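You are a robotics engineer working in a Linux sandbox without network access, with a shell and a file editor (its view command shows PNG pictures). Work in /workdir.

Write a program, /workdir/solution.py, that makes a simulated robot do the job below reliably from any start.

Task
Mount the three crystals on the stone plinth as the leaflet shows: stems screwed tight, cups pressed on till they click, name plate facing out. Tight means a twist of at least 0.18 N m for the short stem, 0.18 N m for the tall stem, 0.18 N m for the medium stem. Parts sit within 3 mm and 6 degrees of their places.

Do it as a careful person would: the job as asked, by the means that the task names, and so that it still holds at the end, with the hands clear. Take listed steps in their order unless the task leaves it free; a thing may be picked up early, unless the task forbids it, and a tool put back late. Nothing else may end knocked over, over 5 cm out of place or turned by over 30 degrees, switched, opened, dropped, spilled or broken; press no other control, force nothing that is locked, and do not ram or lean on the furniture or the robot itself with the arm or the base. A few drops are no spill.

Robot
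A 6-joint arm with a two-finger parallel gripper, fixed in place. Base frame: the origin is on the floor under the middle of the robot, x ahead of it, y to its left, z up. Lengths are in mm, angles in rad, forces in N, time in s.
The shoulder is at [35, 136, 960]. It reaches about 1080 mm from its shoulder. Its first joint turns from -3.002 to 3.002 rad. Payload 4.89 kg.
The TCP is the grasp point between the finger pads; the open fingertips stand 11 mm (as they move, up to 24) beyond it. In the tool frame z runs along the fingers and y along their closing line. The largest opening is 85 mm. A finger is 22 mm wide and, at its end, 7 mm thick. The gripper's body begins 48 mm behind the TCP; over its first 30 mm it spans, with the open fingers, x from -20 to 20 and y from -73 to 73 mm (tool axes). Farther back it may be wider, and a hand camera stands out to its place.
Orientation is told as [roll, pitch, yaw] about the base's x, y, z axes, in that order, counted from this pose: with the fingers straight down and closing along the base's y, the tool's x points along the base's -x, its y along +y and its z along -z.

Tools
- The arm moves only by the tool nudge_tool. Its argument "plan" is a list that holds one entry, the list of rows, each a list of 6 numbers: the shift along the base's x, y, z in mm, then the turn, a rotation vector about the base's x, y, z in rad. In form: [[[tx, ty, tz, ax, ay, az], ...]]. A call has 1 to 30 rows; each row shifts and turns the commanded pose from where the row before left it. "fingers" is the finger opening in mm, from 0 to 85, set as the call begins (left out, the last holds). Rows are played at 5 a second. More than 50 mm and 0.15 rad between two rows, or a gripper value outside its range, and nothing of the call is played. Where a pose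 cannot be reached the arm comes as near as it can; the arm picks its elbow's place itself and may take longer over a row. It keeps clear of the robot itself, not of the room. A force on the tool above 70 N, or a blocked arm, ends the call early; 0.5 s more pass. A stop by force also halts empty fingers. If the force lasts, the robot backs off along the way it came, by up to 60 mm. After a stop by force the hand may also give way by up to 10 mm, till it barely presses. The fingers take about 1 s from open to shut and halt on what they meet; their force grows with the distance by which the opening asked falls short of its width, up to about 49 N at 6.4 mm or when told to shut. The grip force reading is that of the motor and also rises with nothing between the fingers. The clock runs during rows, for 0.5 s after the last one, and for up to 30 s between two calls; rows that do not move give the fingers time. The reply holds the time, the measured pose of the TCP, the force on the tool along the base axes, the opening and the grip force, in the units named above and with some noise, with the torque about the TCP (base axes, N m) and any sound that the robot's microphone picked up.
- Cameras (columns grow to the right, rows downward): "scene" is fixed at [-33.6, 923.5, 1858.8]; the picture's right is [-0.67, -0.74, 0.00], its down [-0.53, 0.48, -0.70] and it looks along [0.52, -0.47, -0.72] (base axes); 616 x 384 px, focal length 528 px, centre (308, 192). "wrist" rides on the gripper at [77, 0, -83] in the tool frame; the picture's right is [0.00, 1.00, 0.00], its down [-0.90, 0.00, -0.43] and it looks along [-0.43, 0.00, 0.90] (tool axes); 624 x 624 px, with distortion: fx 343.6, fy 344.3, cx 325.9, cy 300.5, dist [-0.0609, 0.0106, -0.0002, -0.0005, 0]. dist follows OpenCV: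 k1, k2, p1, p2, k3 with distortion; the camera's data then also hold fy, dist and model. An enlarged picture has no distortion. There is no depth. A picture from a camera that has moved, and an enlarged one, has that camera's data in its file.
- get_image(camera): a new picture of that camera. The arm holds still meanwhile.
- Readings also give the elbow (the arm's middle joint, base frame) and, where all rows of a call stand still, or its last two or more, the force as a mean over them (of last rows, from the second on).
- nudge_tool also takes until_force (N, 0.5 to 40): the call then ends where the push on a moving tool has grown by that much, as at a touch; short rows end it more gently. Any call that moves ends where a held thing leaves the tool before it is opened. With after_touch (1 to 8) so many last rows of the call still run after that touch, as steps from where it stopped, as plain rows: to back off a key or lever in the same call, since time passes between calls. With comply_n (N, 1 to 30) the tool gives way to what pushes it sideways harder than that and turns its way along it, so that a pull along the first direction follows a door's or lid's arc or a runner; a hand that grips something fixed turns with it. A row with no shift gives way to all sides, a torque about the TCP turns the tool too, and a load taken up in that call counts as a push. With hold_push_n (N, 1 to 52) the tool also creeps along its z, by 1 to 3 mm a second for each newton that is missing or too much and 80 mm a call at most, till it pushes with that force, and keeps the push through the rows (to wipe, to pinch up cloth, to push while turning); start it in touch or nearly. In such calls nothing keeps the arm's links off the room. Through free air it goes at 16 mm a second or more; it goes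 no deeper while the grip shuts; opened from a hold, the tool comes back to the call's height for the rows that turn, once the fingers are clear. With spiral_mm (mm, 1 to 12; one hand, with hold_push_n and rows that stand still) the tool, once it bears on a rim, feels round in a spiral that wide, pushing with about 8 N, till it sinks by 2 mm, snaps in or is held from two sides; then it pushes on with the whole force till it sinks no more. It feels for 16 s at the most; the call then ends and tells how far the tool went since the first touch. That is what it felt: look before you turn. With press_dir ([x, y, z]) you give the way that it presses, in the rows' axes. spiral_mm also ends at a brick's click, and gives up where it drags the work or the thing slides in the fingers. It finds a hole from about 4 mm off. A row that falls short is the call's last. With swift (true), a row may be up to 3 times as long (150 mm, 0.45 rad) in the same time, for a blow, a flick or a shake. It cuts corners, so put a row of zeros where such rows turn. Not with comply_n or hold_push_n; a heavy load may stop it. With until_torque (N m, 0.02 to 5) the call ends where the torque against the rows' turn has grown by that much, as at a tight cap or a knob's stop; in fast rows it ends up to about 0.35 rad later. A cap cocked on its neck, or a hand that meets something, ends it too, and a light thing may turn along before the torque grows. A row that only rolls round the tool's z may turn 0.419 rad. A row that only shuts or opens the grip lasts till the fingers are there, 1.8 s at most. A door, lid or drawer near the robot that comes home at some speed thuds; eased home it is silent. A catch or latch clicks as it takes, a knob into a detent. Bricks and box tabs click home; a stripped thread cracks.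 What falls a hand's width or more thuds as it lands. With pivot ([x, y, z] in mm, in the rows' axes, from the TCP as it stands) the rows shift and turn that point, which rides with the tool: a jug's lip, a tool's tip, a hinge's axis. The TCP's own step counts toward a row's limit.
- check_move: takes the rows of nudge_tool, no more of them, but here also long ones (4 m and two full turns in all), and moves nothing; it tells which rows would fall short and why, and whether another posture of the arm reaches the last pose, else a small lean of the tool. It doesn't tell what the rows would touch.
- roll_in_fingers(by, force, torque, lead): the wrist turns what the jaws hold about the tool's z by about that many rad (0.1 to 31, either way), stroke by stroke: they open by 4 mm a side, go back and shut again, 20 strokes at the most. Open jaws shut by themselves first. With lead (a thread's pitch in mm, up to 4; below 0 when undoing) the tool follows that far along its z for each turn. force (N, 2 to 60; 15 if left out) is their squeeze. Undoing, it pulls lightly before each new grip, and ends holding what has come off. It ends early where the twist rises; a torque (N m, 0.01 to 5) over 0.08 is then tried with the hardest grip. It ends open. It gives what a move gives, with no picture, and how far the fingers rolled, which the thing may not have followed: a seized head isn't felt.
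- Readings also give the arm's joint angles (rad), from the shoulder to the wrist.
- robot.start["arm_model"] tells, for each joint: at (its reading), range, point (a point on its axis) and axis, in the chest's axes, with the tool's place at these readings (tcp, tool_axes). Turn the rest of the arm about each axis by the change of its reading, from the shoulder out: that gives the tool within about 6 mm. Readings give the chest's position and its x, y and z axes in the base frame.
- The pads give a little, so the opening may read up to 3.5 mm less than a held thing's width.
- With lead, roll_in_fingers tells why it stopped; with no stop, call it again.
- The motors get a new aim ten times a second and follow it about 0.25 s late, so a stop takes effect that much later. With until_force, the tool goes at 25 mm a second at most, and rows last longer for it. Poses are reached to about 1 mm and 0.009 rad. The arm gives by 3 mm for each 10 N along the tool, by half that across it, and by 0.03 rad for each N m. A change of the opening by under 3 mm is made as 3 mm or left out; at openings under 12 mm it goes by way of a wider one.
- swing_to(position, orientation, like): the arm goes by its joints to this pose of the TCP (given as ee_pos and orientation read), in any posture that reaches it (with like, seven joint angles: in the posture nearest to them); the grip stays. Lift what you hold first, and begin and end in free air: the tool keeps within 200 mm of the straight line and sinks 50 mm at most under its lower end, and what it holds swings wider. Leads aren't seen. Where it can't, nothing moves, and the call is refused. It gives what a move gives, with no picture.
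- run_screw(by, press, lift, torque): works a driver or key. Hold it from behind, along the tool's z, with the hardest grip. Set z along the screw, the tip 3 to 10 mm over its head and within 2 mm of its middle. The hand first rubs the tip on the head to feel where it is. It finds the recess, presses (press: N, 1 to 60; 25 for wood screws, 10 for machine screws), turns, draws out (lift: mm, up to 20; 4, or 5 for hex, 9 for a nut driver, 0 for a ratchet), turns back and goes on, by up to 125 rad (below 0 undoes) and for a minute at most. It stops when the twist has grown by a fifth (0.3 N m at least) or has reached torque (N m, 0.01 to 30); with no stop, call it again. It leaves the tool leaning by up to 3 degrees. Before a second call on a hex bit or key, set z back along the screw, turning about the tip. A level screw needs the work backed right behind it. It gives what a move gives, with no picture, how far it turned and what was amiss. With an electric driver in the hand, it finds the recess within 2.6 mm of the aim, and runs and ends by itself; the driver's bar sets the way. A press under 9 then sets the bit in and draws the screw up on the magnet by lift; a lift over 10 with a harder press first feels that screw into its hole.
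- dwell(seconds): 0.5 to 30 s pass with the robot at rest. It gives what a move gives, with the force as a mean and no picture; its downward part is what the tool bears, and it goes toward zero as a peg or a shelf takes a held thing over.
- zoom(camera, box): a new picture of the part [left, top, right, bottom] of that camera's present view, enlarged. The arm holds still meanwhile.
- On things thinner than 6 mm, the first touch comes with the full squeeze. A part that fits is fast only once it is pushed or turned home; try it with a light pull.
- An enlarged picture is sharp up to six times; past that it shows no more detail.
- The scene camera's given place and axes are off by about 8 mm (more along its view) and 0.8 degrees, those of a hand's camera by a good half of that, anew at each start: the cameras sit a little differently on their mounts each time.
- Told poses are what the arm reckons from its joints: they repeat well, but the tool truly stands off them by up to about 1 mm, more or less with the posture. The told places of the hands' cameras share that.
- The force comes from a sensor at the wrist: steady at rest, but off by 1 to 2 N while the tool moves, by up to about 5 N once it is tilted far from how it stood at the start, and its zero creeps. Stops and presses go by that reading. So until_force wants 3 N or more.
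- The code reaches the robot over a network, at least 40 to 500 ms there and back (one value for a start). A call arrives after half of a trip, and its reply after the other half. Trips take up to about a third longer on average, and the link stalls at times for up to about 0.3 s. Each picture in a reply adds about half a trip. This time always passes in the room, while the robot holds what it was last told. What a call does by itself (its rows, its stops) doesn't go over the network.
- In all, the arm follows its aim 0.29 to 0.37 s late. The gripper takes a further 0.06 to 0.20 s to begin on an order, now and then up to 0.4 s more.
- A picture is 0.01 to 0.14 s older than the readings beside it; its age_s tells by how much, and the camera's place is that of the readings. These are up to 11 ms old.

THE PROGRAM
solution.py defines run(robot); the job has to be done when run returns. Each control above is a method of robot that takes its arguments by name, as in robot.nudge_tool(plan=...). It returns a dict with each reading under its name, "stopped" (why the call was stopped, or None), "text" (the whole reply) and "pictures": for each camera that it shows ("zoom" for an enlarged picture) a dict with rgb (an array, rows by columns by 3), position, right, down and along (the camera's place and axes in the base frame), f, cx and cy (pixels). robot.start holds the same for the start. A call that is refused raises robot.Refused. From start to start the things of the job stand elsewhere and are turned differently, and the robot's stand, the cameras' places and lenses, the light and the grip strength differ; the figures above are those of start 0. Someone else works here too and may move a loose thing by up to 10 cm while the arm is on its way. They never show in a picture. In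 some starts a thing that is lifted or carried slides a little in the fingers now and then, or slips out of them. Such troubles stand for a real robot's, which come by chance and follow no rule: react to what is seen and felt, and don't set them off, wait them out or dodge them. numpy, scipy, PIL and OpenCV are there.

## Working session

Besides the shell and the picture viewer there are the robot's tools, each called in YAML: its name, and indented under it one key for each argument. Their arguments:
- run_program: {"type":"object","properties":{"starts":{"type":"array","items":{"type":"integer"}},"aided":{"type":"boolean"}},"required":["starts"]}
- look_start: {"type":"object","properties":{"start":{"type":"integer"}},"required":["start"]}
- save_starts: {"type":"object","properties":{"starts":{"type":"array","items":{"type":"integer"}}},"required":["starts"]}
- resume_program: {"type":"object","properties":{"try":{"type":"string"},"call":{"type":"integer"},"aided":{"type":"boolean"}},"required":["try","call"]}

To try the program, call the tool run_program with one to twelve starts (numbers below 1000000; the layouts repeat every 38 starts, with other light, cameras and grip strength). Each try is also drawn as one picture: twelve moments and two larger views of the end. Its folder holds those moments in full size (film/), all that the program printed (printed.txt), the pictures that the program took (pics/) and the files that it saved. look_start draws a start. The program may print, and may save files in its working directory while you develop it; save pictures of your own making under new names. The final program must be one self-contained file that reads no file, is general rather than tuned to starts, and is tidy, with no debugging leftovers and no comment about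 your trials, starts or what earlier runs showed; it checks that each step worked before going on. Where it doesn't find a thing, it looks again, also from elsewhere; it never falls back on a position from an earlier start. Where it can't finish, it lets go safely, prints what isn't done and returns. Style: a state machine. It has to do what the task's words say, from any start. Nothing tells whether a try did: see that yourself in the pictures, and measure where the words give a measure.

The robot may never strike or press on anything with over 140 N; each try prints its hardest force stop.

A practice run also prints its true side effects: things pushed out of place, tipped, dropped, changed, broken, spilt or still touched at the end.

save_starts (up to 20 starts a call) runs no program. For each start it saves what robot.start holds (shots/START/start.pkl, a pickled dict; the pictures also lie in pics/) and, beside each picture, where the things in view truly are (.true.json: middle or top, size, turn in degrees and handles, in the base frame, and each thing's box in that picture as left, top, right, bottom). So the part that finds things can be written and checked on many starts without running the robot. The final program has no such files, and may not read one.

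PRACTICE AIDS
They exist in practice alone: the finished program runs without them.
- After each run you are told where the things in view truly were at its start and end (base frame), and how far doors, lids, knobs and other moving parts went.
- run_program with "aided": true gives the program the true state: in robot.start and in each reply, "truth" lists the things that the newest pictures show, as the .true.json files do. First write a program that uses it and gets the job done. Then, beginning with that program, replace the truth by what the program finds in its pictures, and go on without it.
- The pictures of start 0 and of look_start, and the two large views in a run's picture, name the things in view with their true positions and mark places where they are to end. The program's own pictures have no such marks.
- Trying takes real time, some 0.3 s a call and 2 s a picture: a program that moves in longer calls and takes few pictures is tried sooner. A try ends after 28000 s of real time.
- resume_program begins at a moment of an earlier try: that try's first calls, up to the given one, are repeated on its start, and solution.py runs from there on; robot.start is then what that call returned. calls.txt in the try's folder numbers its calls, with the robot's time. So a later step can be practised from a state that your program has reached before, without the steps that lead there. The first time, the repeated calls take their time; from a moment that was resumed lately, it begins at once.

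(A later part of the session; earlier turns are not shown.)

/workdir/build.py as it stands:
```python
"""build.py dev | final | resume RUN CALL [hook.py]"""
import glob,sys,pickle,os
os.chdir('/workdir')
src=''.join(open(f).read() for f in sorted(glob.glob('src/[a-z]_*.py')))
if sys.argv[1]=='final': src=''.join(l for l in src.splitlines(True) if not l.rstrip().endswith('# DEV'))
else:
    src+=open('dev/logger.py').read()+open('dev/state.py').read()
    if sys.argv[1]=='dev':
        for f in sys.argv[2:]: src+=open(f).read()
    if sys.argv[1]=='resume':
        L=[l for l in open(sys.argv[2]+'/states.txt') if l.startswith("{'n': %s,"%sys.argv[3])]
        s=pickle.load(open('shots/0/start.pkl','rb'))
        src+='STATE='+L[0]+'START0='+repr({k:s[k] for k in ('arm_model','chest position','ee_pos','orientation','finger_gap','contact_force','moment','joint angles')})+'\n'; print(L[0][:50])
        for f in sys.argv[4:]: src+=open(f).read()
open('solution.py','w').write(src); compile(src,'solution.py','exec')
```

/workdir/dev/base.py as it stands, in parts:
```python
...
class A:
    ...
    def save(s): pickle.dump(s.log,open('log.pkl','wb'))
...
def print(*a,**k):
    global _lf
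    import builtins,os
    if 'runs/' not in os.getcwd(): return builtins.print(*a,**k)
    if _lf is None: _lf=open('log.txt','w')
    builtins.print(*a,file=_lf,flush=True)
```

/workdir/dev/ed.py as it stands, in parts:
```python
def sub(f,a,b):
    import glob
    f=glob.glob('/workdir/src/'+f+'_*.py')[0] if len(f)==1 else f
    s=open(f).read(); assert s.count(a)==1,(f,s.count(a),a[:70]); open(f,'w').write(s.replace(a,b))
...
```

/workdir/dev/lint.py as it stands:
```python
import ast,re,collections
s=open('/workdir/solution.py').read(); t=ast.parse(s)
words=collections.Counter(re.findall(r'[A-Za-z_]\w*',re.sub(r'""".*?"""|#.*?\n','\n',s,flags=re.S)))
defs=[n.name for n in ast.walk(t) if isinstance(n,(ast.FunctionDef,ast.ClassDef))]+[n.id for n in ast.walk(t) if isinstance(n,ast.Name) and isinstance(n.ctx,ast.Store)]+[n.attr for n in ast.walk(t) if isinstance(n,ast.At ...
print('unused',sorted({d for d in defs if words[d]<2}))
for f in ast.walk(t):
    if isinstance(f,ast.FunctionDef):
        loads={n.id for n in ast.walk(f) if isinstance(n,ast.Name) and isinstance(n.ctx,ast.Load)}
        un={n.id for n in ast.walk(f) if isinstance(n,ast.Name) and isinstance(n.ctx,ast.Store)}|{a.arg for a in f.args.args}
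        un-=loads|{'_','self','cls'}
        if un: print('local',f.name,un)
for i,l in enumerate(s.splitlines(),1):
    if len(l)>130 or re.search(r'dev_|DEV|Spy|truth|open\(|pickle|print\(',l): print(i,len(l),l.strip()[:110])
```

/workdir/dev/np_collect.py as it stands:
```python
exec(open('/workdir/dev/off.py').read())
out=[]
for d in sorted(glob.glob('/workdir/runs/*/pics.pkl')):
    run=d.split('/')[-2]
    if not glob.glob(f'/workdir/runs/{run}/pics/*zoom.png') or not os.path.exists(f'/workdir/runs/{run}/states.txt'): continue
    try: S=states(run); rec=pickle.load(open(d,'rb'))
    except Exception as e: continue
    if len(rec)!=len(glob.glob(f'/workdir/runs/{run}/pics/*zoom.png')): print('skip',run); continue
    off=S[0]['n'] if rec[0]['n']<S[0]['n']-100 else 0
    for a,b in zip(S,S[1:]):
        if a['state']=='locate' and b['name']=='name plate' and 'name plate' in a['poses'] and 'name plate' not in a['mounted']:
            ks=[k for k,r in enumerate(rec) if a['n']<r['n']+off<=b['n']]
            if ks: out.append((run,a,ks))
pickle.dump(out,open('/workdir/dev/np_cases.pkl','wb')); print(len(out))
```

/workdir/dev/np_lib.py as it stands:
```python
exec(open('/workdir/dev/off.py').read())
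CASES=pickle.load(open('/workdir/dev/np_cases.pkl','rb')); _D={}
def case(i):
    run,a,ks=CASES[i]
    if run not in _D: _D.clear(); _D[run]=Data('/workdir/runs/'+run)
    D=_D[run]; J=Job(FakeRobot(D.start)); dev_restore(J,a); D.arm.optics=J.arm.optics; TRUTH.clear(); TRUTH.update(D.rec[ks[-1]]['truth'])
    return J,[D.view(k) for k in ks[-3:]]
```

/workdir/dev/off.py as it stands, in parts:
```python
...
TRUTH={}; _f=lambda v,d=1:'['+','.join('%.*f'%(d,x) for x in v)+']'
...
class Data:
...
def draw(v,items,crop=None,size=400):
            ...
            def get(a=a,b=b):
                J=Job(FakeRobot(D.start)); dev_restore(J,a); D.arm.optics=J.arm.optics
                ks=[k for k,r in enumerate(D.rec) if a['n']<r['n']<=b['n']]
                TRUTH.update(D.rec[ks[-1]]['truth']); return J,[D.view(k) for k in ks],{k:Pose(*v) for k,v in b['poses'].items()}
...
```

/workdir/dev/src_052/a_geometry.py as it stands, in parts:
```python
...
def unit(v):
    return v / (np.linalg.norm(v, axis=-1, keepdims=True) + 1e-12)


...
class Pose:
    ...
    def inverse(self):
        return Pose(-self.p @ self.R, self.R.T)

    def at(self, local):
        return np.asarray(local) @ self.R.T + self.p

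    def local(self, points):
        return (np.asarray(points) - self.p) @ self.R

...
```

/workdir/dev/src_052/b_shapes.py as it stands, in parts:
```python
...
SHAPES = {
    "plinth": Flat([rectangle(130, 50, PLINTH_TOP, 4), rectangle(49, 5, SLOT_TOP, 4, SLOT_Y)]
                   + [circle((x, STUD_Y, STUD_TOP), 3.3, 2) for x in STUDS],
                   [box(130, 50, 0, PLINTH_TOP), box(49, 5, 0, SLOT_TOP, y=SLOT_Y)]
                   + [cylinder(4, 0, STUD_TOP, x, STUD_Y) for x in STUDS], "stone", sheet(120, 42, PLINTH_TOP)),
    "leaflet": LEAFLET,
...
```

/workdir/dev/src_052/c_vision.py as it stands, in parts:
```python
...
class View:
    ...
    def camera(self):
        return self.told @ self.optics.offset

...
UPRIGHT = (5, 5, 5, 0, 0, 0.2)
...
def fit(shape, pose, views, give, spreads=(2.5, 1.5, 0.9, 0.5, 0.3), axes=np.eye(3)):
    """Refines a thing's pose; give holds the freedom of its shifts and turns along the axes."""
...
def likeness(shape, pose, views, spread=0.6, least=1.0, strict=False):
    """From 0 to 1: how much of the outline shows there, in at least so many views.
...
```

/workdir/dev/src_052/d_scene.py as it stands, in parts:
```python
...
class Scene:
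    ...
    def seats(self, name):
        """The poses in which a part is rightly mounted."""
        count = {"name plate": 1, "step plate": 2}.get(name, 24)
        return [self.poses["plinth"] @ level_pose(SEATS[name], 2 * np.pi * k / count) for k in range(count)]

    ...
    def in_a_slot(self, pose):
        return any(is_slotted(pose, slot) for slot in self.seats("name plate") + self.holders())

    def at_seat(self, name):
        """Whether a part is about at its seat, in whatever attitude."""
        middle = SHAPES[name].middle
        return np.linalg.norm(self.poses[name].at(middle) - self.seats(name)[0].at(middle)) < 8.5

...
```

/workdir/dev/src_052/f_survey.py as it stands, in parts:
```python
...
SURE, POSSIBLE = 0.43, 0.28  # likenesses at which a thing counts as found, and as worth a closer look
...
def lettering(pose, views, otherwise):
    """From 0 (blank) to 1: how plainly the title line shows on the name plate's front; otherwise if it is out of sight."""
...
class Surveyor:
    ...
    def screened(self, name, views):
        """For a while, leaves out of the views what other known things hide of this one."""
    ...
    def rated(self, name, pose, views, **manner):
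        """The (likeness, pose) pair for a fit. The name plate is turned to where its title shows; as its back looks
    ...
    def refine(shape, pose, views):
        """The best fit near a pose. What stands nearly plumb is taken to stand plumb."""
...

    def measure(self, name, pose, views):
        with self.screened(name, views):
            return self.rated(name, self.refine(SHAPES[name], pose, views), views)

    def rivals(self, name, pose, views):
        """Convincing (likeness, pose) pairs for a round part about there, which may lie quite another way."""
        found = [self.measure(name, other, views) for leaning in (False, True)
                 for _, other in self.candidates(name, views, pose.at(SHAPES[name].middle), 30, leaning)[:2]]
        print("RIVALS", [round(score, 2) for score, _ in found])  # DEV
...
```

```bash
cd /workdir && grep -n "INSPECT name\|JUDGE name\|MISFIT name" runs/052_start*/log.txt | cut -c10-140; OMP_NUM_THREADS=1 python dev/np_collect.py; cat > /tmp/np4.py <<'EOF'
exec(open('/workdir/dev/np_lib.py').read())
N='name plate'; sh=SHAPES[N]
ims=[]
for i,c in enumerate(CASES):
    if c[0]!='052_start115': continue
    J,views=case(i); sv=J.surveyor; sc=J.scene
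    with sv.screened(N,views):
        p=sv.refine(sh,sc.poses[N],views)
        print(i,likeness(sh,p,views),sc.in_a_slot(p),lettering(p,views,None),lettering(sc.poses[N],views,None),[round(-unit(p.local(v.camera.p))[1],2) for v in views],(sc.seats(N)[0].inverse()@p).p, likeness(sh,fit(sh,sc.poses[N],views,UPRIGHT,(1.2,.8,.5)),views))
    if sc.at_seat(N): ims+=[draw(v,[(N,p)],(p.at(sh.middle),60),400) for v in views]
Image.fromarray(np.vstack([np.hstack(ims[k:k+3]) for k in range(0,len(ims),3)])).save('/tmp/a.png')
EOF
OMP_NUM_THREADS=1 python /tmp/np4.py
```

```text
start108/log.txt:65:JUDGE name plate 0.74
start108/log.txt:66:JUDGE name plate 0.8
start108/log.txt:67:JUDGE name plate 0.22
start108/log.txt:935:INSPECT name plate 0.74 [ 2.4 -1.5 -2.9] err[1.6,-1.3,-3.9] tilt 0/0 yaw-0.1
start108/log.txt:937:MISFIT name plate 215.0 -26.9 3.06
start108/log.txt:938:MISFIT name plate 215.0 -26.9 3.06
start108/log.txt:971:INSPECT name plate 0.62 [-0.1 -0.4  0.3] err[-0.7,-0.5,-0.7] tilt 0/0 yaw+0.3
start108/log.txt:973:MISFIT name plate 0.4 0.3 0.001
start108/log.txt:974:MISFIT name plate 0.4 0.3 0.001
start109/log.txt:65:JUDGE name plate 0.79
start109/log.txt:66:JUDGE name plate 0.58
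start109/log.txt:67:JUDGE name plate 0.25
start109/log.txt:955:JUDGE name plate 0.81
start109/log.txt:1080:INSPECT name plate 0.93 [-0.   0.   0.2] err[-0.0,-0.2,-0.2] tilt 0/0 yaw-0.1
start109/log.txt:1082:MISFIT name plate 234.3 -23.8 0.175
start109/log.txt:1083:MISFIT name plate 234.3 -23.8 0.175
start109/log.txt:1113:INSPECT name plate 0.9 [-0.5 -0.   0.5] err[-0.0,-0.8,0.1] tilt 0/0 yaw-0.1
start109/log.txt:1115:MISFIT name plate 0.5 0.5 0.001
start109/log.txt:1116:MISFIT name plate 0.5 0.5 0.001
start110/log.txt:65:JUDGE name plate 0.8
start110/log.txt:66:JUDGE name plate 0.78
start110/log.txt:67:JUDGE name plate 0.63
start110/log.txt:966:INSPECT name plate 0.92 [0.  0.1 0.5] err[0.7,0.2,-0.5] tilt 0/0 yaw-0.0
start110/log.txt:968:MISFIT name plate 247.1 -23.9 0.479
start110/log.txt:969:MISFIT name plate 247.1 -23.9 0.479
start110/log.txt:999:INSPECT name plate 0.89 [-0.2  0.   0.6] err[0.4,0.6,0.0] tilt 0/0 yaw-0.4
start110/log.txt:1001:MISFIT name plate 0.2 0.6 0.002
start110/log.txt:1002:MISFIT name plate 0.2 0.6 0.002
start111/log.txt:65:JUDGE name plate 0.78
start111/log.txt:66:JUDGE name plate 0.28
start111/log.txt:67:JUDGE name plate 0.28
start111/log.txt:1032:INSPECT name plate 0.88 [-0.3 -0.4 -0. ] err[0.0,-0.3,-0.1] tilt 0/0 yaw-0.1
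start111/log.txt:1034:MISFIT name plate 264.7 -24.3 2.845
start111/log.txt:1035:MISFIT name plate 264.7 -24.3 2.845
start111/log.txt:1068:INSPECT name plate 0.76 [-0.1 -0.5  0.5] err[0.9,-0.6,0.7] tilt 0/0 yaw-0.1
start111/log.txt:1070:MISFIT name plate 0.5 0.5 0.001
start111/log.txt:1071:MISFIT name plate 0.5 0.5 0.001
start112/log.txt:65:JUDGE name plate 0.78
start112/log.txt:66:JUDGE name plate 0.78
start112/log.txt:67:JUDGE name plate 0.31
start112/log.txt:566:JUDGE name plate 0.79
start112/log.txt:1115:INSPECT name plate 0.89 [ 0.2 -0.2 -0. ] err[0.2,-0.1,-0.4] tilt 0/0 yaw+0.1
start112/log.txt:1117:MISFIT name plate 249.6 -24.3 3.13
start112/log.txt:1118:MISFIT name plate 249.6 -24.3 3.13
start112/log.txt:1152:INSPECT name plate 0.71 [ 0.3  0.3 -0.5] err[0.3,0.5,-0.6] tilt 0/0 yaw-0.4
start112/log.txt:1154:MISFIT name plate 0.4 -0.5 0.002
start112/log.txt:1155:MISFIT name plate 0.4 -0.5 0.002
start113/log.txt:65:JUDGE name plate 0.74
start113/log.txt:66:JUDGE name plate 0.75
start113/log.txt:67:JUDGE name plate 0.42
start113/log.txt:1039:INSPECT name plate 0.86 [ 0.  -0.5  0.3] err[0.2,0.8,-1.1] tilt 0/0 yaw+0.4
start113/log.txt:1041:MISFIT name plate 238.2 -23.7 0.149
start113/log.txt:1042:MISFIT name plate 238.2 -23.7 0.149
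start113/log.txt:1072:INSPECT name plate 0.82 [-0.1  0.6  0.5] err[-0.4,0.6,-0.9] tilt 0/0 yaw-0.3
start113/log.txt:1074:MISFIT name plate 0.6 0.5 0.004
start113/log.txt:1075:MISFIT name plate 0.6 0.5 0.004
start114/log.txt:65:JUDGE name plate 0.8
start114/log.txt:66:JUDGE name plate 0.78
start114/log.txt:67:JUDGE name plate 0.64
start114/log.txt:149:JUDGE name plate 0.81
start114/log.txt:466:JUDGE name plate 0.82
start114/log.txt:590:JUDGE name plate 0.81
start114/log.txt:1388:INSPECT name plate 0.91 [0.3 0.4 0.2] err[0.5,0.2,-0.3] tilt 0/0 yaw-0.1
start114/log.txt:1390:MISFIT name plate 242.2 -23.8 0.109
start114/log.txt:1391:MISFIT name plate 242.2 -23.8 0.109
start114/log.txt:1421:INSPECT name plate 0.76 [-0.3  0.5  0.1] err[-0.3,0.3,-0.4] tilt 0/0 yaw+0.2
start114/log.txt:1423:MISFIT name plate 0.5 0.1 0.001
start114/log.txt:1424:MISFIT name plate 0.5 0.1 0.001
start115/log.txt:65:JUDGE name plate 0.83
start115/log.txt:66:JUDGE name plate 0.69
start115/log.txt:67:JUDGE name plate 0.25
start115/log.txt:141:JUDGE name plate 0.84
start115/log.txt:1163:INSPECT name plate 0.91 [-0.1  0.1  0.2] err[-0.1,0.4,-0.2] tilt 0/0 yaw-0.4
start115/log.txt:1165:MISFIT name plate 254.2 -23.8 3.083
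start115/log.txt:1166:MISFIT name plate 254.2 -23.8 3.083
start115/log.txt:1197:INSPECT name plate 0.27 [ 1.3 -0.  -3.9] err[1.6,-0.3,-4.3] tilt 0/0 yaw+0.2
start115/log.txt:1241:JUDGE name plate 0.68
start115/log.txt:1242:JUDGE name plate 0.22
start115/log.txt:1243:JUDGE name plate 0.67
start115/log.txt:1244:JUDGE name plate 0.19
start115/log.txt:1245:JUDGE name plate 0.12
start115/log.txt:1246:JUDGE name plate 0.22
start115/log.txt:1251:JUDGE name plate 0.68
start115/log.txt:1252:JUDGE name plate 0.22
start115/log.txt:1253:JUDGE name plate 0.67
start115/log.txt:1254:JUDGE name plate 0.19
start115/log.txt:1255:JUDGE name plate 0.12
start115/log.txt:1256:JUDGE name plate 0.22
start115/log.txt:1257:JUDGE name plate 0.68
start115/log.txt:1258:JUDGE name plate 0.22
start115/log.txt:1259:JUDGE name plate 0.67
start115/log.txt:1260:JUDGE name plate 0.19
start115/log.txt:1261:JUDGE name plate 0.12
start115/log.txt:1262:JUDGE name plate 0.22
start115/log.txt:1271:INSPECT name plate 0.83 [ 0.3  0.4 -0. ] err[0.6,0.1,-0.5] tilt 0/0 yaw+0.2
start115/log.txt:1273:MISFIT name plate 0.5 -0.0 0.0
start115/log.txt:1274:MISFIT name plate 0.5 -0.0 0.0
start116/log.txt:65:JUDGE name plate 0.71
start116/log.txt:66:JUDGE name plate 0.67
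start116/log.txt:67:JUDGE name plate 0.58
start116/log.txt:558:JUDGE name plate 0.68
start116/log.txt:874:JUDGE name plate 0.77
start116/log.txt:1114:INSPECT name plate 0.9 [-0.2 -0.1  0.3] err[-0.1,-0.9,-0.7] tilt 0/0 yaw-0.1
start116/log.txt:1116:MISFIT name plate 329.5 -23.7 0.356
start116/log.txt:1117:MISFIT name plate 329.5 -23.7 0.356
start116/log.txt:1148:INSPECT name plate 0.89 [-0.5  0.   0.7] err[-1.1,-0.0,-0.2] tilt 0/0 yaw+0.4
start116/log.txt:1150:MISFIT name plate 0.5 0.7 0.002
start116/log.txt:1151:MISFIT name plate 0.5 0.7 0.002
start99/log.txt:65:JUDGE name plate 0.75
start99/log.txt:66:JUDGE name plate 0.73
start99/log.txt:67:JUDGE name plate 0.58
start99/log.txt:828:JUDGE name plate 0.7
start99/log.txt:1134:INSPECT name plate 0.9 [ 0.5 -0.4 -0.1] err[0.1,0.2,-0.3] tilt 0/0 yaw+0.4
start99/log.txt:1136:MISFIT name plate 282.1 -24.1 2.969
start99/log.txt:1137:MISFIT name plate 282.1 -24.1 2.969
start99/log.txt:1168:INSPECT name plate 0.77 [ 0.2 -0.3 -0.1] err[-0.1,-0.0,-0.3] tilt 0/0 yaw+0.3
start99/log.txt:1170:MISFIT name plate 0.4 -0.1 0.004
start99/log.txt:1171:MISFIT name plate 0.4 -0.1 0.004
148
141 0.9066043283242208 True 1.0 1.0 [np.float64(0.49), np.float64(-0.14), np.float64(0.41)] [-242.13   77.46  -23.76] 0.9066895932729596
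142 0.681441813820393 True 0.0 1.0 [np.float64(0.25), np.float64(-0.3), np.float64(-0.62)] [ 0.91 -0.98 -3.9 ] 0.7272423348342166
143 0.8220492053801884 True None None [np.float64(-0.32), np.float64(-0.03), np.float64(-0.68)] [ 0.54  0.02 -0.04] 0.8231539016776587
```

View /tmp/a.png

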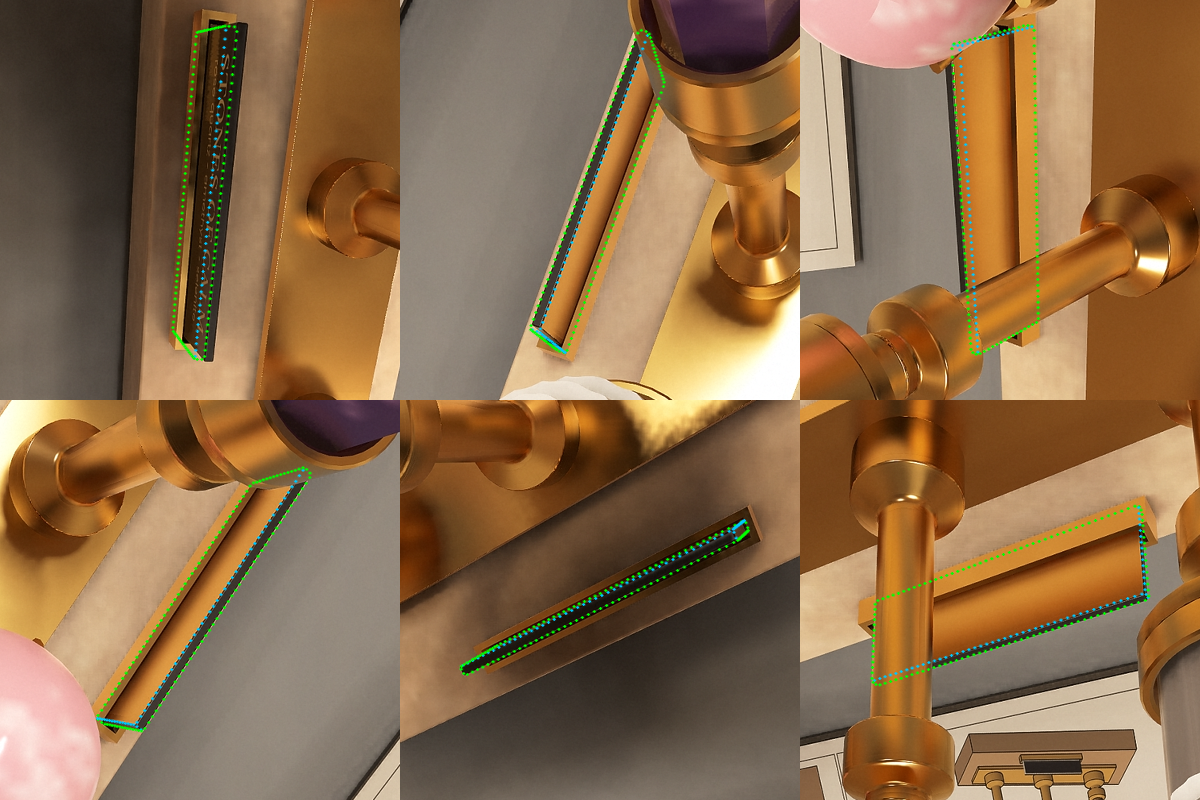

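```bash
cd /workdir && cat > /tmp/np5.py <<'EOF'
exec(open('/workdir/dev/np_lib.py').read())
N='name plate'; sh=SHAPES[N]
for i in range(int(sys.argv[1]),len(CASES),2):
    J,views=case(i); sv=J.surveyor; sc=J.scene; t=TRUTH.get(N)
    with sv.screened(N,views):
        a=sv.rated(N,sv.refine(sh,sc.poses[N],views),views)
        b=sv.rated(N,fit(sh,sc.poses[N],views,UPRIGHT,(1.2,.8,.5,.3)),views)
    if not t: continue
    d=[np.linalg.norm(np.array(t['centre'])-e[1].at(sh.middle)) for e in (a,b)]
    if max(a[0],b[0])>SURE and (abs(d[0]-d[1])>0.9 or min(a[0],b[0])<SURE): print(i,CASES[i][0][:3],CASES[i][0][9:],'refine %.2f d%.1f | near %.2f d%.1f'%(a[0],d[0],b[0],d[1]), 'BAD' if (a[0]>b[0])!=(d[0]<d[1]) else 'gain' if b[0]>a[0] else '')
EOF
(OMP_NUM_THREADS=1 timeout 560 python /tmp/np5.py 0 > /tmp/o0 & OMP_NUM_THREADS=1 timeout 560 python /tmp/np5.py 1 > /tmp/o1; wait); sort -n /tmp/o0 /tmp/o1
```

```text
39 049 97 refine 0.85 d3.1 | near 0.85 d0.3 gain
40 049 97 refine 0.91 d0.9 | near 0.18 d8.0 
45 050 55 refine 0.21 d3.3 | near 0.75 d1.5 gain
56 050 58 refine 0.77 d3.2 | near 0.86 d1.4 gain
73 050 85 refine 0.47 d308.8 | near 0.44 d302.6 BAD
85 050 91 refine 0.47 d16.7 | near 0.34 d17.4 
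86 050 91 refine 0.24 d15.7 | near 0.52 d9.8 gain
89 050 91 refine 0.87 d0.7 | near 0.70 d2.1 
93 050 97 refine 0.86 d1.4 | near 0.81 d2.6 
98 051 55 refine 0.73 d2.4 | near 0.13 d8.6 
100 051 55 refine 0.61 d3.0 | near 0.47 d4.7 
101 051 55 refine 0.46 d22.9 | near 0.39 d17.4 BAD
109 051 58 refine 0.88 d1.3 | near 0.74 d5.3 
114 051 68 refine 0.85 d2.3 | near 0.90 d1.2 gain
121 051 91 refine 0.82 d1.7 | near 0.82 d0.6 gain
126 051 97 refine 0.90 d0.8 | near 0.83 d2.2 
142 052 115 refine 0.27 d4.7 | near 0.71 d0.1 gain
```

```bash
cd /workdir && python - <<'EOF'
exec(open('/workdir/dev/ed.py').read())
sub('f','''    def measure(self, name, pose, views):
        with self.screened(name, views):
            return self.rated(name, self.refine(SHAPES[name], pose, views), views)
''','''    def measure(self, name, pose, views):
        """The best (likeness, pose) pair for a thing about there."""
        with self.screened(name, views):
            fits = [self.refine(SHAPES[name], pose, views)]
            if name == "name plate":  # a wide search may take a slot's rim for the plate's edge
                fits.append(fit(SHAPES[name], pose, views, UPRIGHT, (1.2, 0.8, 0.5, 0.3)))
            return max((self.rated(name, other, views) for other in fits), key=lambda entry: entry[0])
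''')
EOF
cat src/g_planner.py | sed -n 1,284p; sed -n 322,470p src/g_planner.py
```

```text
# ---------------------------------------------------------------- choosing grips

APPROACH = 45.0  # the last stretch to a grip and the first one away from it run along the fingers
RELEASE = 10.0  # how much wider than a thing the fingers open to let go of it
HOVER = 22.0  # how far above its place a held thing pauses
RUN_UP = 3.0  # how far from a thing the fingertips start that are to push it
HAUL, GIVE = 35.0, 7.0  # how far the plinth may be drawn from where it stood, and how far the hand yields to its drag

# Where the pads may bear on a round thing: heights from and to, width, first spin and spin step about its axis.
WAISTS = {
    "short stem": [(27, 38, 25, 0, 15), (0, 14, 29, 0, 15)],
    "tall stem": [(82, 93, 25, 0, 15), (0, 14, 29, 0, 15), (22, 76, 14, 0, 15)],
    "medium stem": [(52, 63, 25, 0, 15), (0, 14, 29, 0, 15), (22, 46, 14, 0, 15)],
    "claw cup": [(10, 22, 43, 0, 60), (31, 35, 55, 30, 60), (0, 9, 16, 0, 15)],
    "deep cup": [(10, 32, 32, 0, 15), (0, 9, 16, 0, 15)],
    "wide cup": [(10, 21, 44, 0, 15), (0, 9, 16, 0, 15)],
    "rose quartz ball": [(19, 29, 48, 0, 15)],
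    "amethyst point": [(0, 58, 22.5, 0, 60), (0, 58, 25, 30, 60)],
    "selenite tower": [(1, 30, 38, 0, 15), (33, 47, 30.5, 0, 15)],
}

Grip = collections.namedtuple("Grip", "hand width slant merit")  # hand: the tool's pose in the thing's frame
Purpose = collections.namedtuple("Purpose", "goals cost final")  # goals, cost: of a grip; goals as (merit, pose) pairs
Move = collections.namedtuple("Move", "merit name grip opening goal final")
Shove = collections.namedtuple("Shove", "name tool shift on_top")  # on_top: the fingertips drag instead of pushing


def waist_grips(name, low, high, width):
    """Grips across a waist with the fingers in the thing's x-z plane."""
    tip, pads = fingertip(width), hand_balls(width + 4.8)
    generator = np.arange(low + 0.5, high)[:, None] * Z
    balance = SHAPES[name].patch[:, 2].mean()
    heights = np.linspace(low + 7, high - 7, round((high - low) / 11)) if high - low > 20 else [(low + high) / 2]
    slants, asides = np.radians(np.arange(-142.5, 143, 7.5)), (-9, -4, 0, 4, 9) if name in CUPS else (-4, 0, 4)
    for height, slant, depth, aside in itertools.product(heights, slants, (3, 6, 9, 13), asides):
        R = turn(slant * Y) @ FINGERS_DOWN
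        hand = Pose(height * Z - R @ [aside, 0, tip - depth], R)
        x, _, z = hand.local(generator).T
        contact = np.sum((np.abs(x) < 10.5) & (z < tip - 1) & (z > tip - 37))
        if contact >= min(6, high - low) and np.min(distances_to(name, Pose(), hand.at(pads[:, :3])) - pads[:, 3]) > -0.2:
            yield Grip(hand, width, abs(slant), 0.5 * min(contact, 14) + 2.2 * np.sqrt(depth) - 0.3 * abs(aside)
                       - 0.06 * abs(height - balance))


@functools.cache
def spins(first, step):
    return np.array([turn(angle * Z) for angle in np.radians(np.arange(first, 360, step))])


def end_grips(name):
    """Grips from end to end, for a thing that lies with its side against something."""
    length = 34.0 if name == "claw cup" else SHAPES[name].height
    R = np.column_stack([Y, Z, X])
    return [Grip(Pose(length / 2 * Z - (fingertip(length) - depth) * X, R), length, np.pi / 2, depth / 2)
            for depth in (5, 9) if length < 80 and name != "rose quartz ball"]


def plate_grips(width, slants, places, heights):
    """Grips across a plate's y, with the fingers' lowest corner at one of these heights in its frame."""
    for slant, x, height in itertools.product(np.radians(slants), places, heights):
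        R = turn(slant * Y) @ FINGERS_DOWN
        tip = np.array([x, 0, height + 11 * abs(np.sin(slant))])
        yield Grip(Pose(tip - fingertip(width) * R[:, 2], R), width, abs(slant),
                   12 - abs(x) * (0.05 + width / 200) - 4 * abs(np.sin(slant)) - (0.3 + width / 20) * (height - heights[0]))


def step_plate_grips():
    """Grips on the long edges, and on the faces for when it leans on something; near the middle, as it is heavy."""
    yield from plate_grips(44, np.arange(-30, 31, 7.5), range(-48, 49, 12), (-2, 1.7, 3.0))
    on_edge = Pose((0, PLATE_THICKNESS / 2, 22), turn(np.pi / 2 * X))
    for grip in plate_grips(PLATE_THICKNESS, (-15, 0, 15), range(-48, 49, 12), (24, 30, 33, 36)):
        yield grip._replace(hand=on_edge.inverse() @ grip.hand, slant=np.pi / 2)


def name_plate_grips():
    """Grips on the faces, from the top edge or from an end, and on the long edges for when it lies flat."""
    yield from plate_grips(3, np.arange(-30, 31, 3.75), range(-36, 37, 6), (12.5, 16, 20))
    for side in (-1, 1):
        yield from plate_grips(3, side * np.arange(37.5, 68, 7.5), side * np.arange(-10, 35, 11), (11,))
        for grip in plate_grips(3, side * np.arange(75, 136, 7.5), (side * 28,), (4,)):
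            yield grip._replace(merit=6.0)
    for grip in plate_grips(30, np.arange(-60, 61, 7.5), range(-24, 25, 12), (1.7, 3.0)):
        yield grip._replace(hand=LYING.inverse() @ grip.hand)
        yield grip._replace(hand=LYING.inverse() @ HALF_TURN @ grip.hand)


@functools.cache
def grips_on(name):
    """Pairs of a grip and the turns about the thing's axis that make more grips of it."""
    if name in WAISTS:
        kinds = [(waist_grips(name, low, high, width), first, step) for low, high, width, first, step in WAISTS[name]]
        return [(grip._replace(merit=grip.merit - first / 15), spins(first, step))
                for grips, first, step in kinds + [(end_grips(name), 0, 15)] for grip in grips]
    return [(grip, spins(0, 180)) for grip in (step_plate_grips() if name == "step plate" else name_plate_grips())]


def within(most, cost):
    """A grip's cost by its slant, up to the most that will do."""
    return lambda grip: cost(grip.slant) if grip.slant <= most else np.inf


def from_above(places, grip):
    return [(merit, place) for merit, place in places if (place @ grip.hand).axis[2] < 0]


def tips_at(tool):
    balls = hand_balls(0)
    return moved_balls(tool, balls[balls[:, 3] < 6])


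def tips_over(point, way, levels):
    """Tool poses that have the shut fingertips over a point at these levels, the upright ones first."""
    leans = [np.eye(3)] + [turn(tilt * heading(k * np.pi / 4)) for tilt in (0.3, 0.6, 0.9) for k in range(8)]
    for level, lean, quarter in itertools.product(levels, leans, range(4)):
        R = lean @ turn((yaw_of(way) + quarter * np.pi / 2) * Z) @ FINGERS_DOWN
        tool = Pose(point - fingertip(0) * R[:, 2], R)
        yield tool.shifted((level - tips_at(tool)[:, 2].min()) * Z)


def tips_behind(thing, point, way, levels):
    """Those poses moved along the way till the fingertips are just short of a thing's solids."""
    for tool in tips_over(point, way, levels):
        for _ in range(8):
            tool = tool.shifted((thing.gap(tips_at(tool)) - RUN_UP) * way)
        if thing.gap(tips_at(tool.shifted(3 * RUN_UP * way))) < -2:
            yield tool


class Planner:
    """Chooses how to take a thing and where to put it: at its seat, or first somewhere handier."""

    def __init__(self, arm, scene):
        self.arm, self.scene = arm, scene
        self.tried = collections.defaultdict(list)  # tool poses already used, so that a grip that failed is varied
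        self.pushes = []  # (place, way) of pushes already made, which are not made again

    def opening_for(self, tool, width, others, everything):
        """(room, opening) with which the fingers best get round a thing, or None."""
        arm = self.arm
        if arm.room(others, tool, width + 3.6, spare=0.8, enough=1) < 0:
            return None
        if arm.kinematics.easy_joints(tool.shifted(25 * Z), 0.5) is None:
            return None
        options = [(min(arm.room(others, tool, width + 2 * play, spare=0.8, enough=4), play - 1.2), width + 2 * play)
                   for play in (8, 5, 3, 1.8) if width + 2 * play <= 85]
        for room, opening in sorted(options, reverse=True):
            if room > 0 and all(arm.room(everything, tool.shifted(-back * tool.axis), opening, spare=0.6, enough=1) > 0
                                for back in (4, 10, 18, 30, APPROACH)):
                return room, opening
        return None

    def delivery(self, name, grip, spin, purpose, obstacles):
        """The best (merit, goal) for a thing in this grip, taken with the wrist at spin; or None."""
        arm = self.arm
        options = []
        for merit, goal in purpose.goals(grip):
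            q = arm.kinematics.easy_joints(goal @ grip.hand, 0.8)
            if q is not None:
                options.append((merit - 0.25 * q[5] ** 2 - 0.4 * abs(q[5] + spin), goal))
        best = None
        for merit, goal in sorted(options, key=lambda option: -option[0]):
            if best and merit < best[0]:
                break
            tool = (goal @ grip.hand).shifted(3.5 * Z)
            poses = [tool, tool.shifted(-APPROACH * tool.axis)] + [tool.shifted(k * HOVER * Z) for k in (1, 2, 3, 4)]
            if purpose.final and name in STEMS:
                poses += [tool.turned(turn(a * Z), goal.p) for a in (-0.6, -0.3, 0.3, 0.6)]
            room = 8.0
            for pose in poses:
                if room > 0:
                    room = arm.room(obstacles, pose, min(grip.width + RELEASE, 85), spare=0.6, enough=room)
            if room > 0 and (best is None or merit + 1.5 * (room - 8) > best[0]):
                best = merit + 1.5 * (room - 8), goal
        return best

    def ranked_grips(self, name, pose, purpose):
        """(highest merit to hope for, merit, grip) for the grips that come from above, the best first."""
        options = []
        for grip, turns in grips_on(name):
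            if purpose.cost(grip) < np.inf:
                ups = pose.R[2] @ turns
                balls = moved_balls(grip.hand, hand_balls(grip.width + 3.6))
                lowest = np.min(ups @ balls[:, :3].T - balls[:, 3], axis=1) + pose.p[2] - self.scene.bench.level
                tilts = np.arccos(np.clip(-ups @ grip.hand.axis, -1, 1))
                merits = grip.merit - purpose.cost(grip) - 5 * tilts ** 2
                options += [(merits[k] + 5 * np.sqrt(min(lowest[k], 4)), merits[k], grip, turns, k)
                            for k in np.flatnonzero((tilts < 1.105) & (lowest > 0))]
        for hope, merit, grip, turns, k in sorted(options, key=lambda option: -option[0]):
            yield hope, merit, grip._replace(hand=Pose(R=turns[k]) @ grip.hand)

    def best(self, name, purpose, ignore=()):
        """The best move for a purpose, or None."""
        pose = self.scene.poses[name]
        everything, others = self.scene.obstacles(ignore), self.scene.obstacles((name, *ignore))
        best, delivered, hopeless = None, 0, collections.Counter()
        for hope, merit, grip in self.ranked_grips(name, pose, purpose):
            if best and (hope < best.merit + 1 or delivered > 30):
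                break
            tool = pose @ grip.hand
            kind = grip.width, *np.round(grip.hand.R[2], 2), round(grip.hand.p[2] / 8)
            fingers = hopeless[kind] < 3 and self.opening_for(tool, grip.width, others, everything)
            if not fingers:
                continue
            spin = self.arm.wrist(tool)[2]
            merit += 5 * np.sqrt(fingers[0]) - 0.25 * spin ** 2 - 4 * sum(
                np.linalg.norm(tool.at(60 * np.eye(3)) - old.at(60 * np.eye(3))) < 25 for old in self.tried[name])
            if best and merit < best.merit:
                continue
            found = self.delivery(name, grip, spin, purpose, others)
            delivered += bool(found)
            hopeless[kind] += not found and name in WAISTS
            if found and (best is None or merit + found[0] > best.merit):
                best = Move(merit + found[0], name, grip, fingers[1], found[1], purpose.final)
        return best

    def free_spots(self, name, shun):
        """(merit, point) for a few bare places on the bench, well away from its edges and easy to reach."""
        scene, bench = self.scene, self.scene.bench
        points = grid(bench.frame, *(np.arange(a, b, 18.0) for a, b in zip(bench.low, bench.high))).reshape(-1, 3)
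        stretch = np.linalg.norm((points - self.arm.kinematics.base)[:, :2], axis=1)
        way = sum(np.linalg.norm(points - pose.p, axis=1) for pose in (scene.poses[name], scene.seats(name)[0]))
        merits = -0.012 * way - 0.06 * np.maximum(stretch - 790, 0) + 0.06 * np.minimum(bench.inset(points), 170)
        free = scene.free_round(points, name) - min(SHAPES[name].radius, 48)
        merits += 0.25 * np.minimum(free, 40) + 0.05 * np.minimum(scene.free_round(points, name, (60, 100)), 120)
        fit_for_use = (bench.inset(points) > 60) & (stretch < 880) & (free > 12)
        for old in self.tried[name]:
            merits -= 6 * (np.linalg.norm((points - old.p)[:, :2], axis=1) < 80)
        if shun is not None:
            fit_for_use &= np.linalg.norm(points - shun, axis=1) > 170
        chosen, walls = [], Obstacles([(bench.frame, bench.solids()[1:])])
        for k in np.flatnonzero(fit_for_use):
            merits[k] += 0.15 * max(self.arm.room(walls, self.arm.kinematics.posed(points[k], (0, 0, 0)), 85, enough=90), -50)
        for (spacing, count), k in itertools.product(((55, 7), (140, 10)), np.argsort(-merits)):
            if len(chosen) < count and fit_for_use[k] and all(np.linalg.norm(points[k] - points[j]) > spacing for j in chosen):
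                chosen.append(k)
        return [(merits[k] - merits[chosen[0]], points[k]) for k in chosen]

    def to_mount(self, name):
        seats = [(0, seat) for seat in self.scene.seats(name)]
        return Purpose(lambda grip: seats, within(0.45 if name in STEMS + CUPS else 0.6, lambda slant: 25 * slant), True)

    def to_stand(self, name, shun=None):
        places = [(merit, level_pose(point, k * np.pi / 6)) for merit, point in self.free_spots(name, shun)
                  for k in range(12)]
        return Purpose(lambda grip: places, within(1.1, lambda slant: 5 * slant ** 2), False)

    def to_lay(self, name, shun=None):
        """Lying on its side, at places from which it can be stood up next."""
        shape, scene = SHAPES[name], self.scene
        shallow = shape.height < 1.5 * shape.radius  # would roll on its rim; let go aslant, it sinks onto its boss
        lying = min(resting_attitudes(shape, [0], shallow), key=lambda attitude: abs(attitude.axis[2] - 0.3 * shallow))
        outward = yaw_of(lying.axis if shallow else -lying.axis)
        options = [(merit - 4 * abs(swing), level_pose(point, yaw_of(point) - outward + swing) @ lying)
                   for merit, point in self.free_spots(name, shun) for swing in (0, -0.5, 0.5, -1.0, 1.0, -1.5, 1.5)]
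        grips = self.ranked_grips(name, lying.shifted(scene.bench.level * Z), self.to_stand(name))
        grips = list(itertools.islice(grips, 0, 60, 3))
        others, spine = scene.obstacles((name,)), np.outer(np.linspace(0, shape.height, 4), Z)
        places = list(itertools.islice((
            (merit, place) for merit, place in sorted(options, key=lambda option: -option[0])
            if scene.free_round(place.at(spine), name).min() > shape.radius + 14
            and all(any(self.opening_for((place @ grip.hand).shifted(by * place.axis * [1, 1, 0]), grip.width, others, others)
                        for _, _, grip in grips) for by in (-6, 6))), 24))
        rolls = [level_pose((0, 0, 0), k * np.pi / 12) for k in range(24)]

        def goals(grip):
            roll = min(rolls, key=lambda other: (lying @ other @ grip.hand).axis[2])
            return [(merit, place @ roll) for merit, place in places]

        return Purpose(goals, lambda grip: 5 * (grip.slant - np.pi / 2) ** 2, False)

    def to_end(self, holders):
        """The name plate, stood on one end so that its faces come free, at places where it can be righted next."""
        name, righted = "name plate", self.to_stand("name plate")

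        def promising(place):
            with self.scene.supposing({name: place}):
                return self.best(name, righted)

        places = filter(promising, (place for holder in holders for place in ends_in(holder)))
        places = [(0, place) for place in itertools.islice(places, 8)]

        def cost(grip):
            tilt = np.arccos(abs(grip.hand.axis[0]))
            return 5 * tilt ** 2 if tilt < 1.1 else np.inf

    def in_place(self, name):
        """A move that only takes hold of a part where it stands, to fasten or straighten it; or None."""
        here = [(0, self.scene.poses[name])]
        return self.best(name, self.to_mount(name)._replace(goals=lambda grip: here))

    def pressing(self, name):
        """A move that sets the fingertips on a cup: shut on its floor or, if it is too narrow, apart on its rim."""
        shape, others = SHAPES[name], self.scene.obstacles((name,))
        gap, height = (0.0, CUP_FLOOR) if shape.radius >= 20 else (2 * shape.radius - 9.5, shape.height)
        for slant in sorted(np.arange(-0.39, 0.4, 0.065), key=abs):
            R = turn(slant * Y) @ FINGERS_DOWN
            lowest = [np.clip(-140 * R[2, 0], -4, 4), 0, fingertip(gap)]
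            grip = Grip(Pose(height * Z - R @ lowest, R), gap, abs(slant), 0)
            found = self.delivery(name, grip, self.arm.wrist()[2], self.to_mount(name), others)
            if found:
                return Move(found[0], name, grip, gap, found[1], True)
        return None

    def amend(self, move, mount, shun):
        """The move for the held thing as it now sits in the fingers, or None."""
        arm = self.arm
        grip = move.grip._replace(hand=arm.in_hand.inverse(), width=round(arm.gap))
        for purpose in self.purposes(move.name, mount, shun):
            found = self.delivery(move.name, grip, arm.wrist()[2], purpose, self.scene.obstacles((move.name,)))
            if found:
                return move._replace(grip=grip, goal=found[1], final=purpose.final)
        return None

    def shut_in_later(self, name):
        """Whether a thing could not be taken any more once the parts before it are mounted."""
        before = itertools.takewhile(lambda other: other != name, SEATS)
        with self.scene.supposing({other: self.scene.seats(other)[0] for other in before}):
            return self.plan(name) is None

    def blocker(self, name):
        """A loose part that is in the way of taking a thing and can itself be moved, or None."""
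        scene = self.scene
        point = scene.poses[name].at(SHAPES[name].middle)
        near = sorted(WAISTS.keys() & scene.poses.keys() - {name, *scene.mounted},
                      key=lambda other: distances_to(other, scene.poses[other], point[None])[0])[:4]
        for count in range(1, len(near) + 1):
            if self.plan(name, ignore=near[:count]):
                return next((other for other in near[count - 1::-1] if self.plan(other, False, shun=point)), None)
        return None

    def ease(self, name, pose, others):
        """How well the fingers could get round a thing that lay there: 0 not at all, 1 barely, 2 with room to spare."""
        grips = [grip for _, _, grip in self.ranked_grips(name, pose, Purpose(None, lambda grip: 0.0, False))]
        return sum(any(self.opening_for(pose @ grip.hand, grip.width + play, others, others)
                       for grip in grips[::len(grips) // 60 + 1]) for play in (3, 16))

    def escapes(self, name):
        """(point, shift, whether it swings) for pushes under which a thing could move, those first that set it free."""
        scene, pose, shape = self.scene, self.scene.poses[name], SHAPES[name]
        skin, others = moved_balls(pose.shifted(3 * Z), skin_balls(shape))[:, :3], scene.obstacles((name,))
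        gap, inset = others.distances(skin, 2.0).min() - 1, min(scene.bench.inset(skin).min() - 1, 70)
        centre, along = pose.at(shape.patch.mean(0)), yaw_of(pose.axis if name in WAISTS else pose.R[:, 0])
        spread = np.mean(np.sum((skin - centre)[:, :2] ** 2, axis=1))

        def worth(points):
            stretch = np.linalg.norm((points - self.arm.kinematics.base)[:, :2], axis=1)
            free = np.minimum(scene.free_round(points, name, (5, 22, 60)), 40)
            return free.min() + np.mean(free + 0.2 * (np.minimum(scene.bench.inset(points), 100) - np.maximum(stretch, 760)))

        options = []
        ways = [way for way in map(heading, along + np.arange(24) * np.pi / 12)
                if all(np.linalg.norm(pose.p - place) > 15 or way @ old < 0.6 for place, old in self.pushes)]
        for way, share in itertools.product(ways, (0, -0.33, 0.33, -0.7, 0.7)):
            across = np.cross(Z, way)
            lever, run = share * np.abs((skin - centre) @ across).max(), []
            for length in range(10, 51 if share else 81 + 40 * (name == "step plate"), 10):
                swing = -length * lever / (spread + lever ** 2)
                there = pose.turned(turn(swing * Z), centre).shifted((length + swing * lever) * way)
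                points = there.at(pose.local(skin))
                if abs(swing) > 1.2 or others.distances(points, 2.0).min() < gap or scene.bench.inset(points).min() < inset:
                    break
                if length > 10 and all(np.linalg.norm(there.p - place) > 15 for place, _ in self.pushes):
                    run.append((worth(points) - 0.05 * length - 5 * abs(share), there, lever * across, length * way))
            options += sorted(run[:-1], key=lambda option: option[0])[-1:] + run[-1:]
        options = sorted(options, key=lambda option: -option[0])
        options[:24] = sorted(options[:24], key=lambda option: -self.ease(name, option[1], others))
        return [(centre + lever, shift, lever.any()) for _, _, lever, shift in options]

    def shoves(self, name):
        """Ways to set the shut fingertips on or behind a thing and move it, the most useful first."""
        pose, shape = self.scene.poses[name], SHAPES[name]
        itself = Obstacles([(pose, shape.solids)])
        low, high = np.sort(pose.at(skin_balls(shape)[:, :3])[:, 2])[[0, -1]]
        for point, shift, swings in self.escapes(name):
            way = unit(shift)
            if high - low < 9 and not swings:
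                yield from (Shove(name, tool, shift, True) for tool in tips_over(point, way, [high + 2]))
            for tool in tips_behind(itself, point - (shape.size + 20) * way, way, np.arange(low + 1.7, high - 1, 5)[:5]):
                yield Shove(name, tool, shift, False)

    def with_room(self, name, shoves):
        """The first of some shoves on a thing for which the hand has room, or None."""
        others, everything = self.scene.obstacles((name,)), self.scene.obstacles()

        def clear(obstacles, tool, shifts):
            return all(self.arm.room(obstacles, tool.shifted(shift), 0, spare=0.6, enough=1) > 0 for shift in shifts)

        for shove in shoves:
            if (clear(everything, shove.tool, (up * Z for up in (0, 8, 18, 30, APPROACH)))
                    and clear(others, shove.tool, (t * shove.shift + up * Z for up in (0, 25) for t in np.linspace(1, 0, 9)))):
                return shove
        return None

    def shove(self, name):
        """A shove that gets a thing out of a corner, or None."""
        shove = self.with_room(name, self.shoves(name))
        if shove:
            self.pushes.append((self.scene.poses[name].p, unit(shove.shift)))
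        return shove

    def shortfall(self, origin):
        """The plinth's shift that brings its slot, over which the hand cannot lean outward, into easy reach."""
        over, moved = self.scene.seats("name plate")[0].p + (APPROACH + 2 * HOVER) * Z, self.scene.poses["plinth"].p - origin
        wanted = moved + self.arm.within_reach(over, (0, 0, 0), 1.0).p - over
        return wanted * HAUL / max(np.linalg.norm(wanted), HAUL) - moved if np.linalg.norm(moved) < HAUL else 0 * moved

    def in_the_way(self, shift):
        """The things that the plinth would come too close to with this shift."""
        plinth = self.scene.poses["plinth"]

        def gap(name, there):
            return distances_to("plinth", there, self.scene.poses[name].at(skin_balls(SHAPES[name])[:, :3])).min()

        return [name for name in self.scene.poses
                if name != "plinth" and gap(name, plinth.shifted(shift)) < min(gap(name, plinth) - 2, 20)]

    def haul(self, shift):
        """A shove that draws the plinth along by its middle stud, or None."""
        stud, way = self.scene.poses["plinth"] @ Pose((0, STUD_Y, PLINTH_TOP)), unit(shift)
        solids = Obstacles([(stud, np.array([cylinder(4, 0, STUD_TOP - PLINTH_TOP)]))])
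        return self.with_room("plinth", (Shove("plinth", tool, shift + (RUN_UP + GIVE) * way, False)
                                         for tool in tips_behind(solids, stud.p - 40 * way, way, [stud.p[2] + 3.5])))
```

```bash
cd /workdir && python build.py final && python dev/lint.py; wc solution.py; grep -n -i "truth\|dev_\|# DEV\|open(\|pickle\|import os\|Spy\|debug\|trial\|TODO\|start [0-9]" solution.py; awk 'length>130' solution.py | wc -l; grep -n "  # \|^# " solution.py | grep -v "\-\-\-\-" | sed 's/^\([0-9]*\):.*# /\1: /' | cut -c1-120; cp solution.py dev/final_053.py; cp -r src dev/src_053
```

```text
unused ['__matmul__']
local colour_from {'eye'}
local outline {'eye'}
2586 45 print(f"Setback: {trouble}.")
2663 38 print(f"Mounted: {name}.")
2824 96 print(f"Not done: {', '.join(undone)}." if undone else "The crystal stand is complete.")
  2828  18016 146682 solution.py
0
173: An outline is an array of rows (point, tangent, weight) in the thing's own frame.
174: A solid is a row (centre, half sizes, 1 for an upright cylinder or 0 for a box).
395: the usual height of a bench; the calibration measures the true one
396: no more of a grey area than this is trusted to be the bench
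404: the name plate, flat with its middle over the origin
412: the heights of the steps that stand for the leaflet's slope
452: Where each part's foot belongs in the plinth's frame, in the leaflet's order.
457: the ball rests on the prongs
1096: shut fingers that read less than this hold nothing
1161: rows count in steps of 0.1 mm and 0.01 degrees
1300: likenesses at which a thing counts as found, and as worth a closer look
1301: the bench's wooden rim, which looks much like brass, is searched apart
1326: only a cup stands on its head
1361: of the plinth, kept until the bench has been flown over
1362: places where a thing was believed to be, and was not had
1363: places where a missing thing was looked for from close by
1744: a wide search may take a slot's rim for the plate's edge
1787: the last stretch to a grip and the first one away from it run along the fingers
1788: how much wider than a thing the fingers open to let go of it
1789: how far above its place a held thing pauses
1790: how far from a thing the fingertips start that are to push it
1791: how far the plinth may be drawn from where it stood, and how far the hand yields to its drag
1793: Where the pads may bear on a round thing: heights from and to, width, first spin and spin step about its axis.
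1806: hand: the tool's pose in the thing's frame
1807: goals, cost: of a grip; goals as (merit, pose) pairs
1809: on_top: the fingertips drag instead of pushing
1918: tool poses already used, so that a grip that failed is varied
1919: (place, way) of pushes already made, which are not made again
2034: would roll on its rim; let go aslant, it sinks onto its boss
2248: How far above its seat a part first meets what takes it, and below which it has found its way in.
2253: the studs' pitch, and how far the hand turns a stem in one go
2254: the push with which the fingertips take a plate along
2255: more than any push fit needs
2256: N m: the 0.18 asked for, with a margin for the sensor's noise
2282: the held thing's pose in the tool frame, as the camera shows it
2283: its likeness when the fingers had just shut
2450: then it may be deeper than it seems, after a slide
2555: what evaluating a picture that shows nothing of use may raise
2561: setbacks and extra moves allowed for one part
2570: where the plinth stood at first
2571: rounds left in which it may be drawn nearer
2572: whether the plinth was measured anew for the due part
2573: (part, place to keep it away from) for parts to be moved before their turn
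2574: stems that came tight and cups that clicked
2576: with the due part
2577: setbacks since it was last taken
2578: tries at its seat that failed since the plinth was measured
2671: the shutting fingers will set it plumbgrep: warning: stray \ before -
grep: warning: stray \ before -
grep: warning: stray \ before -
```

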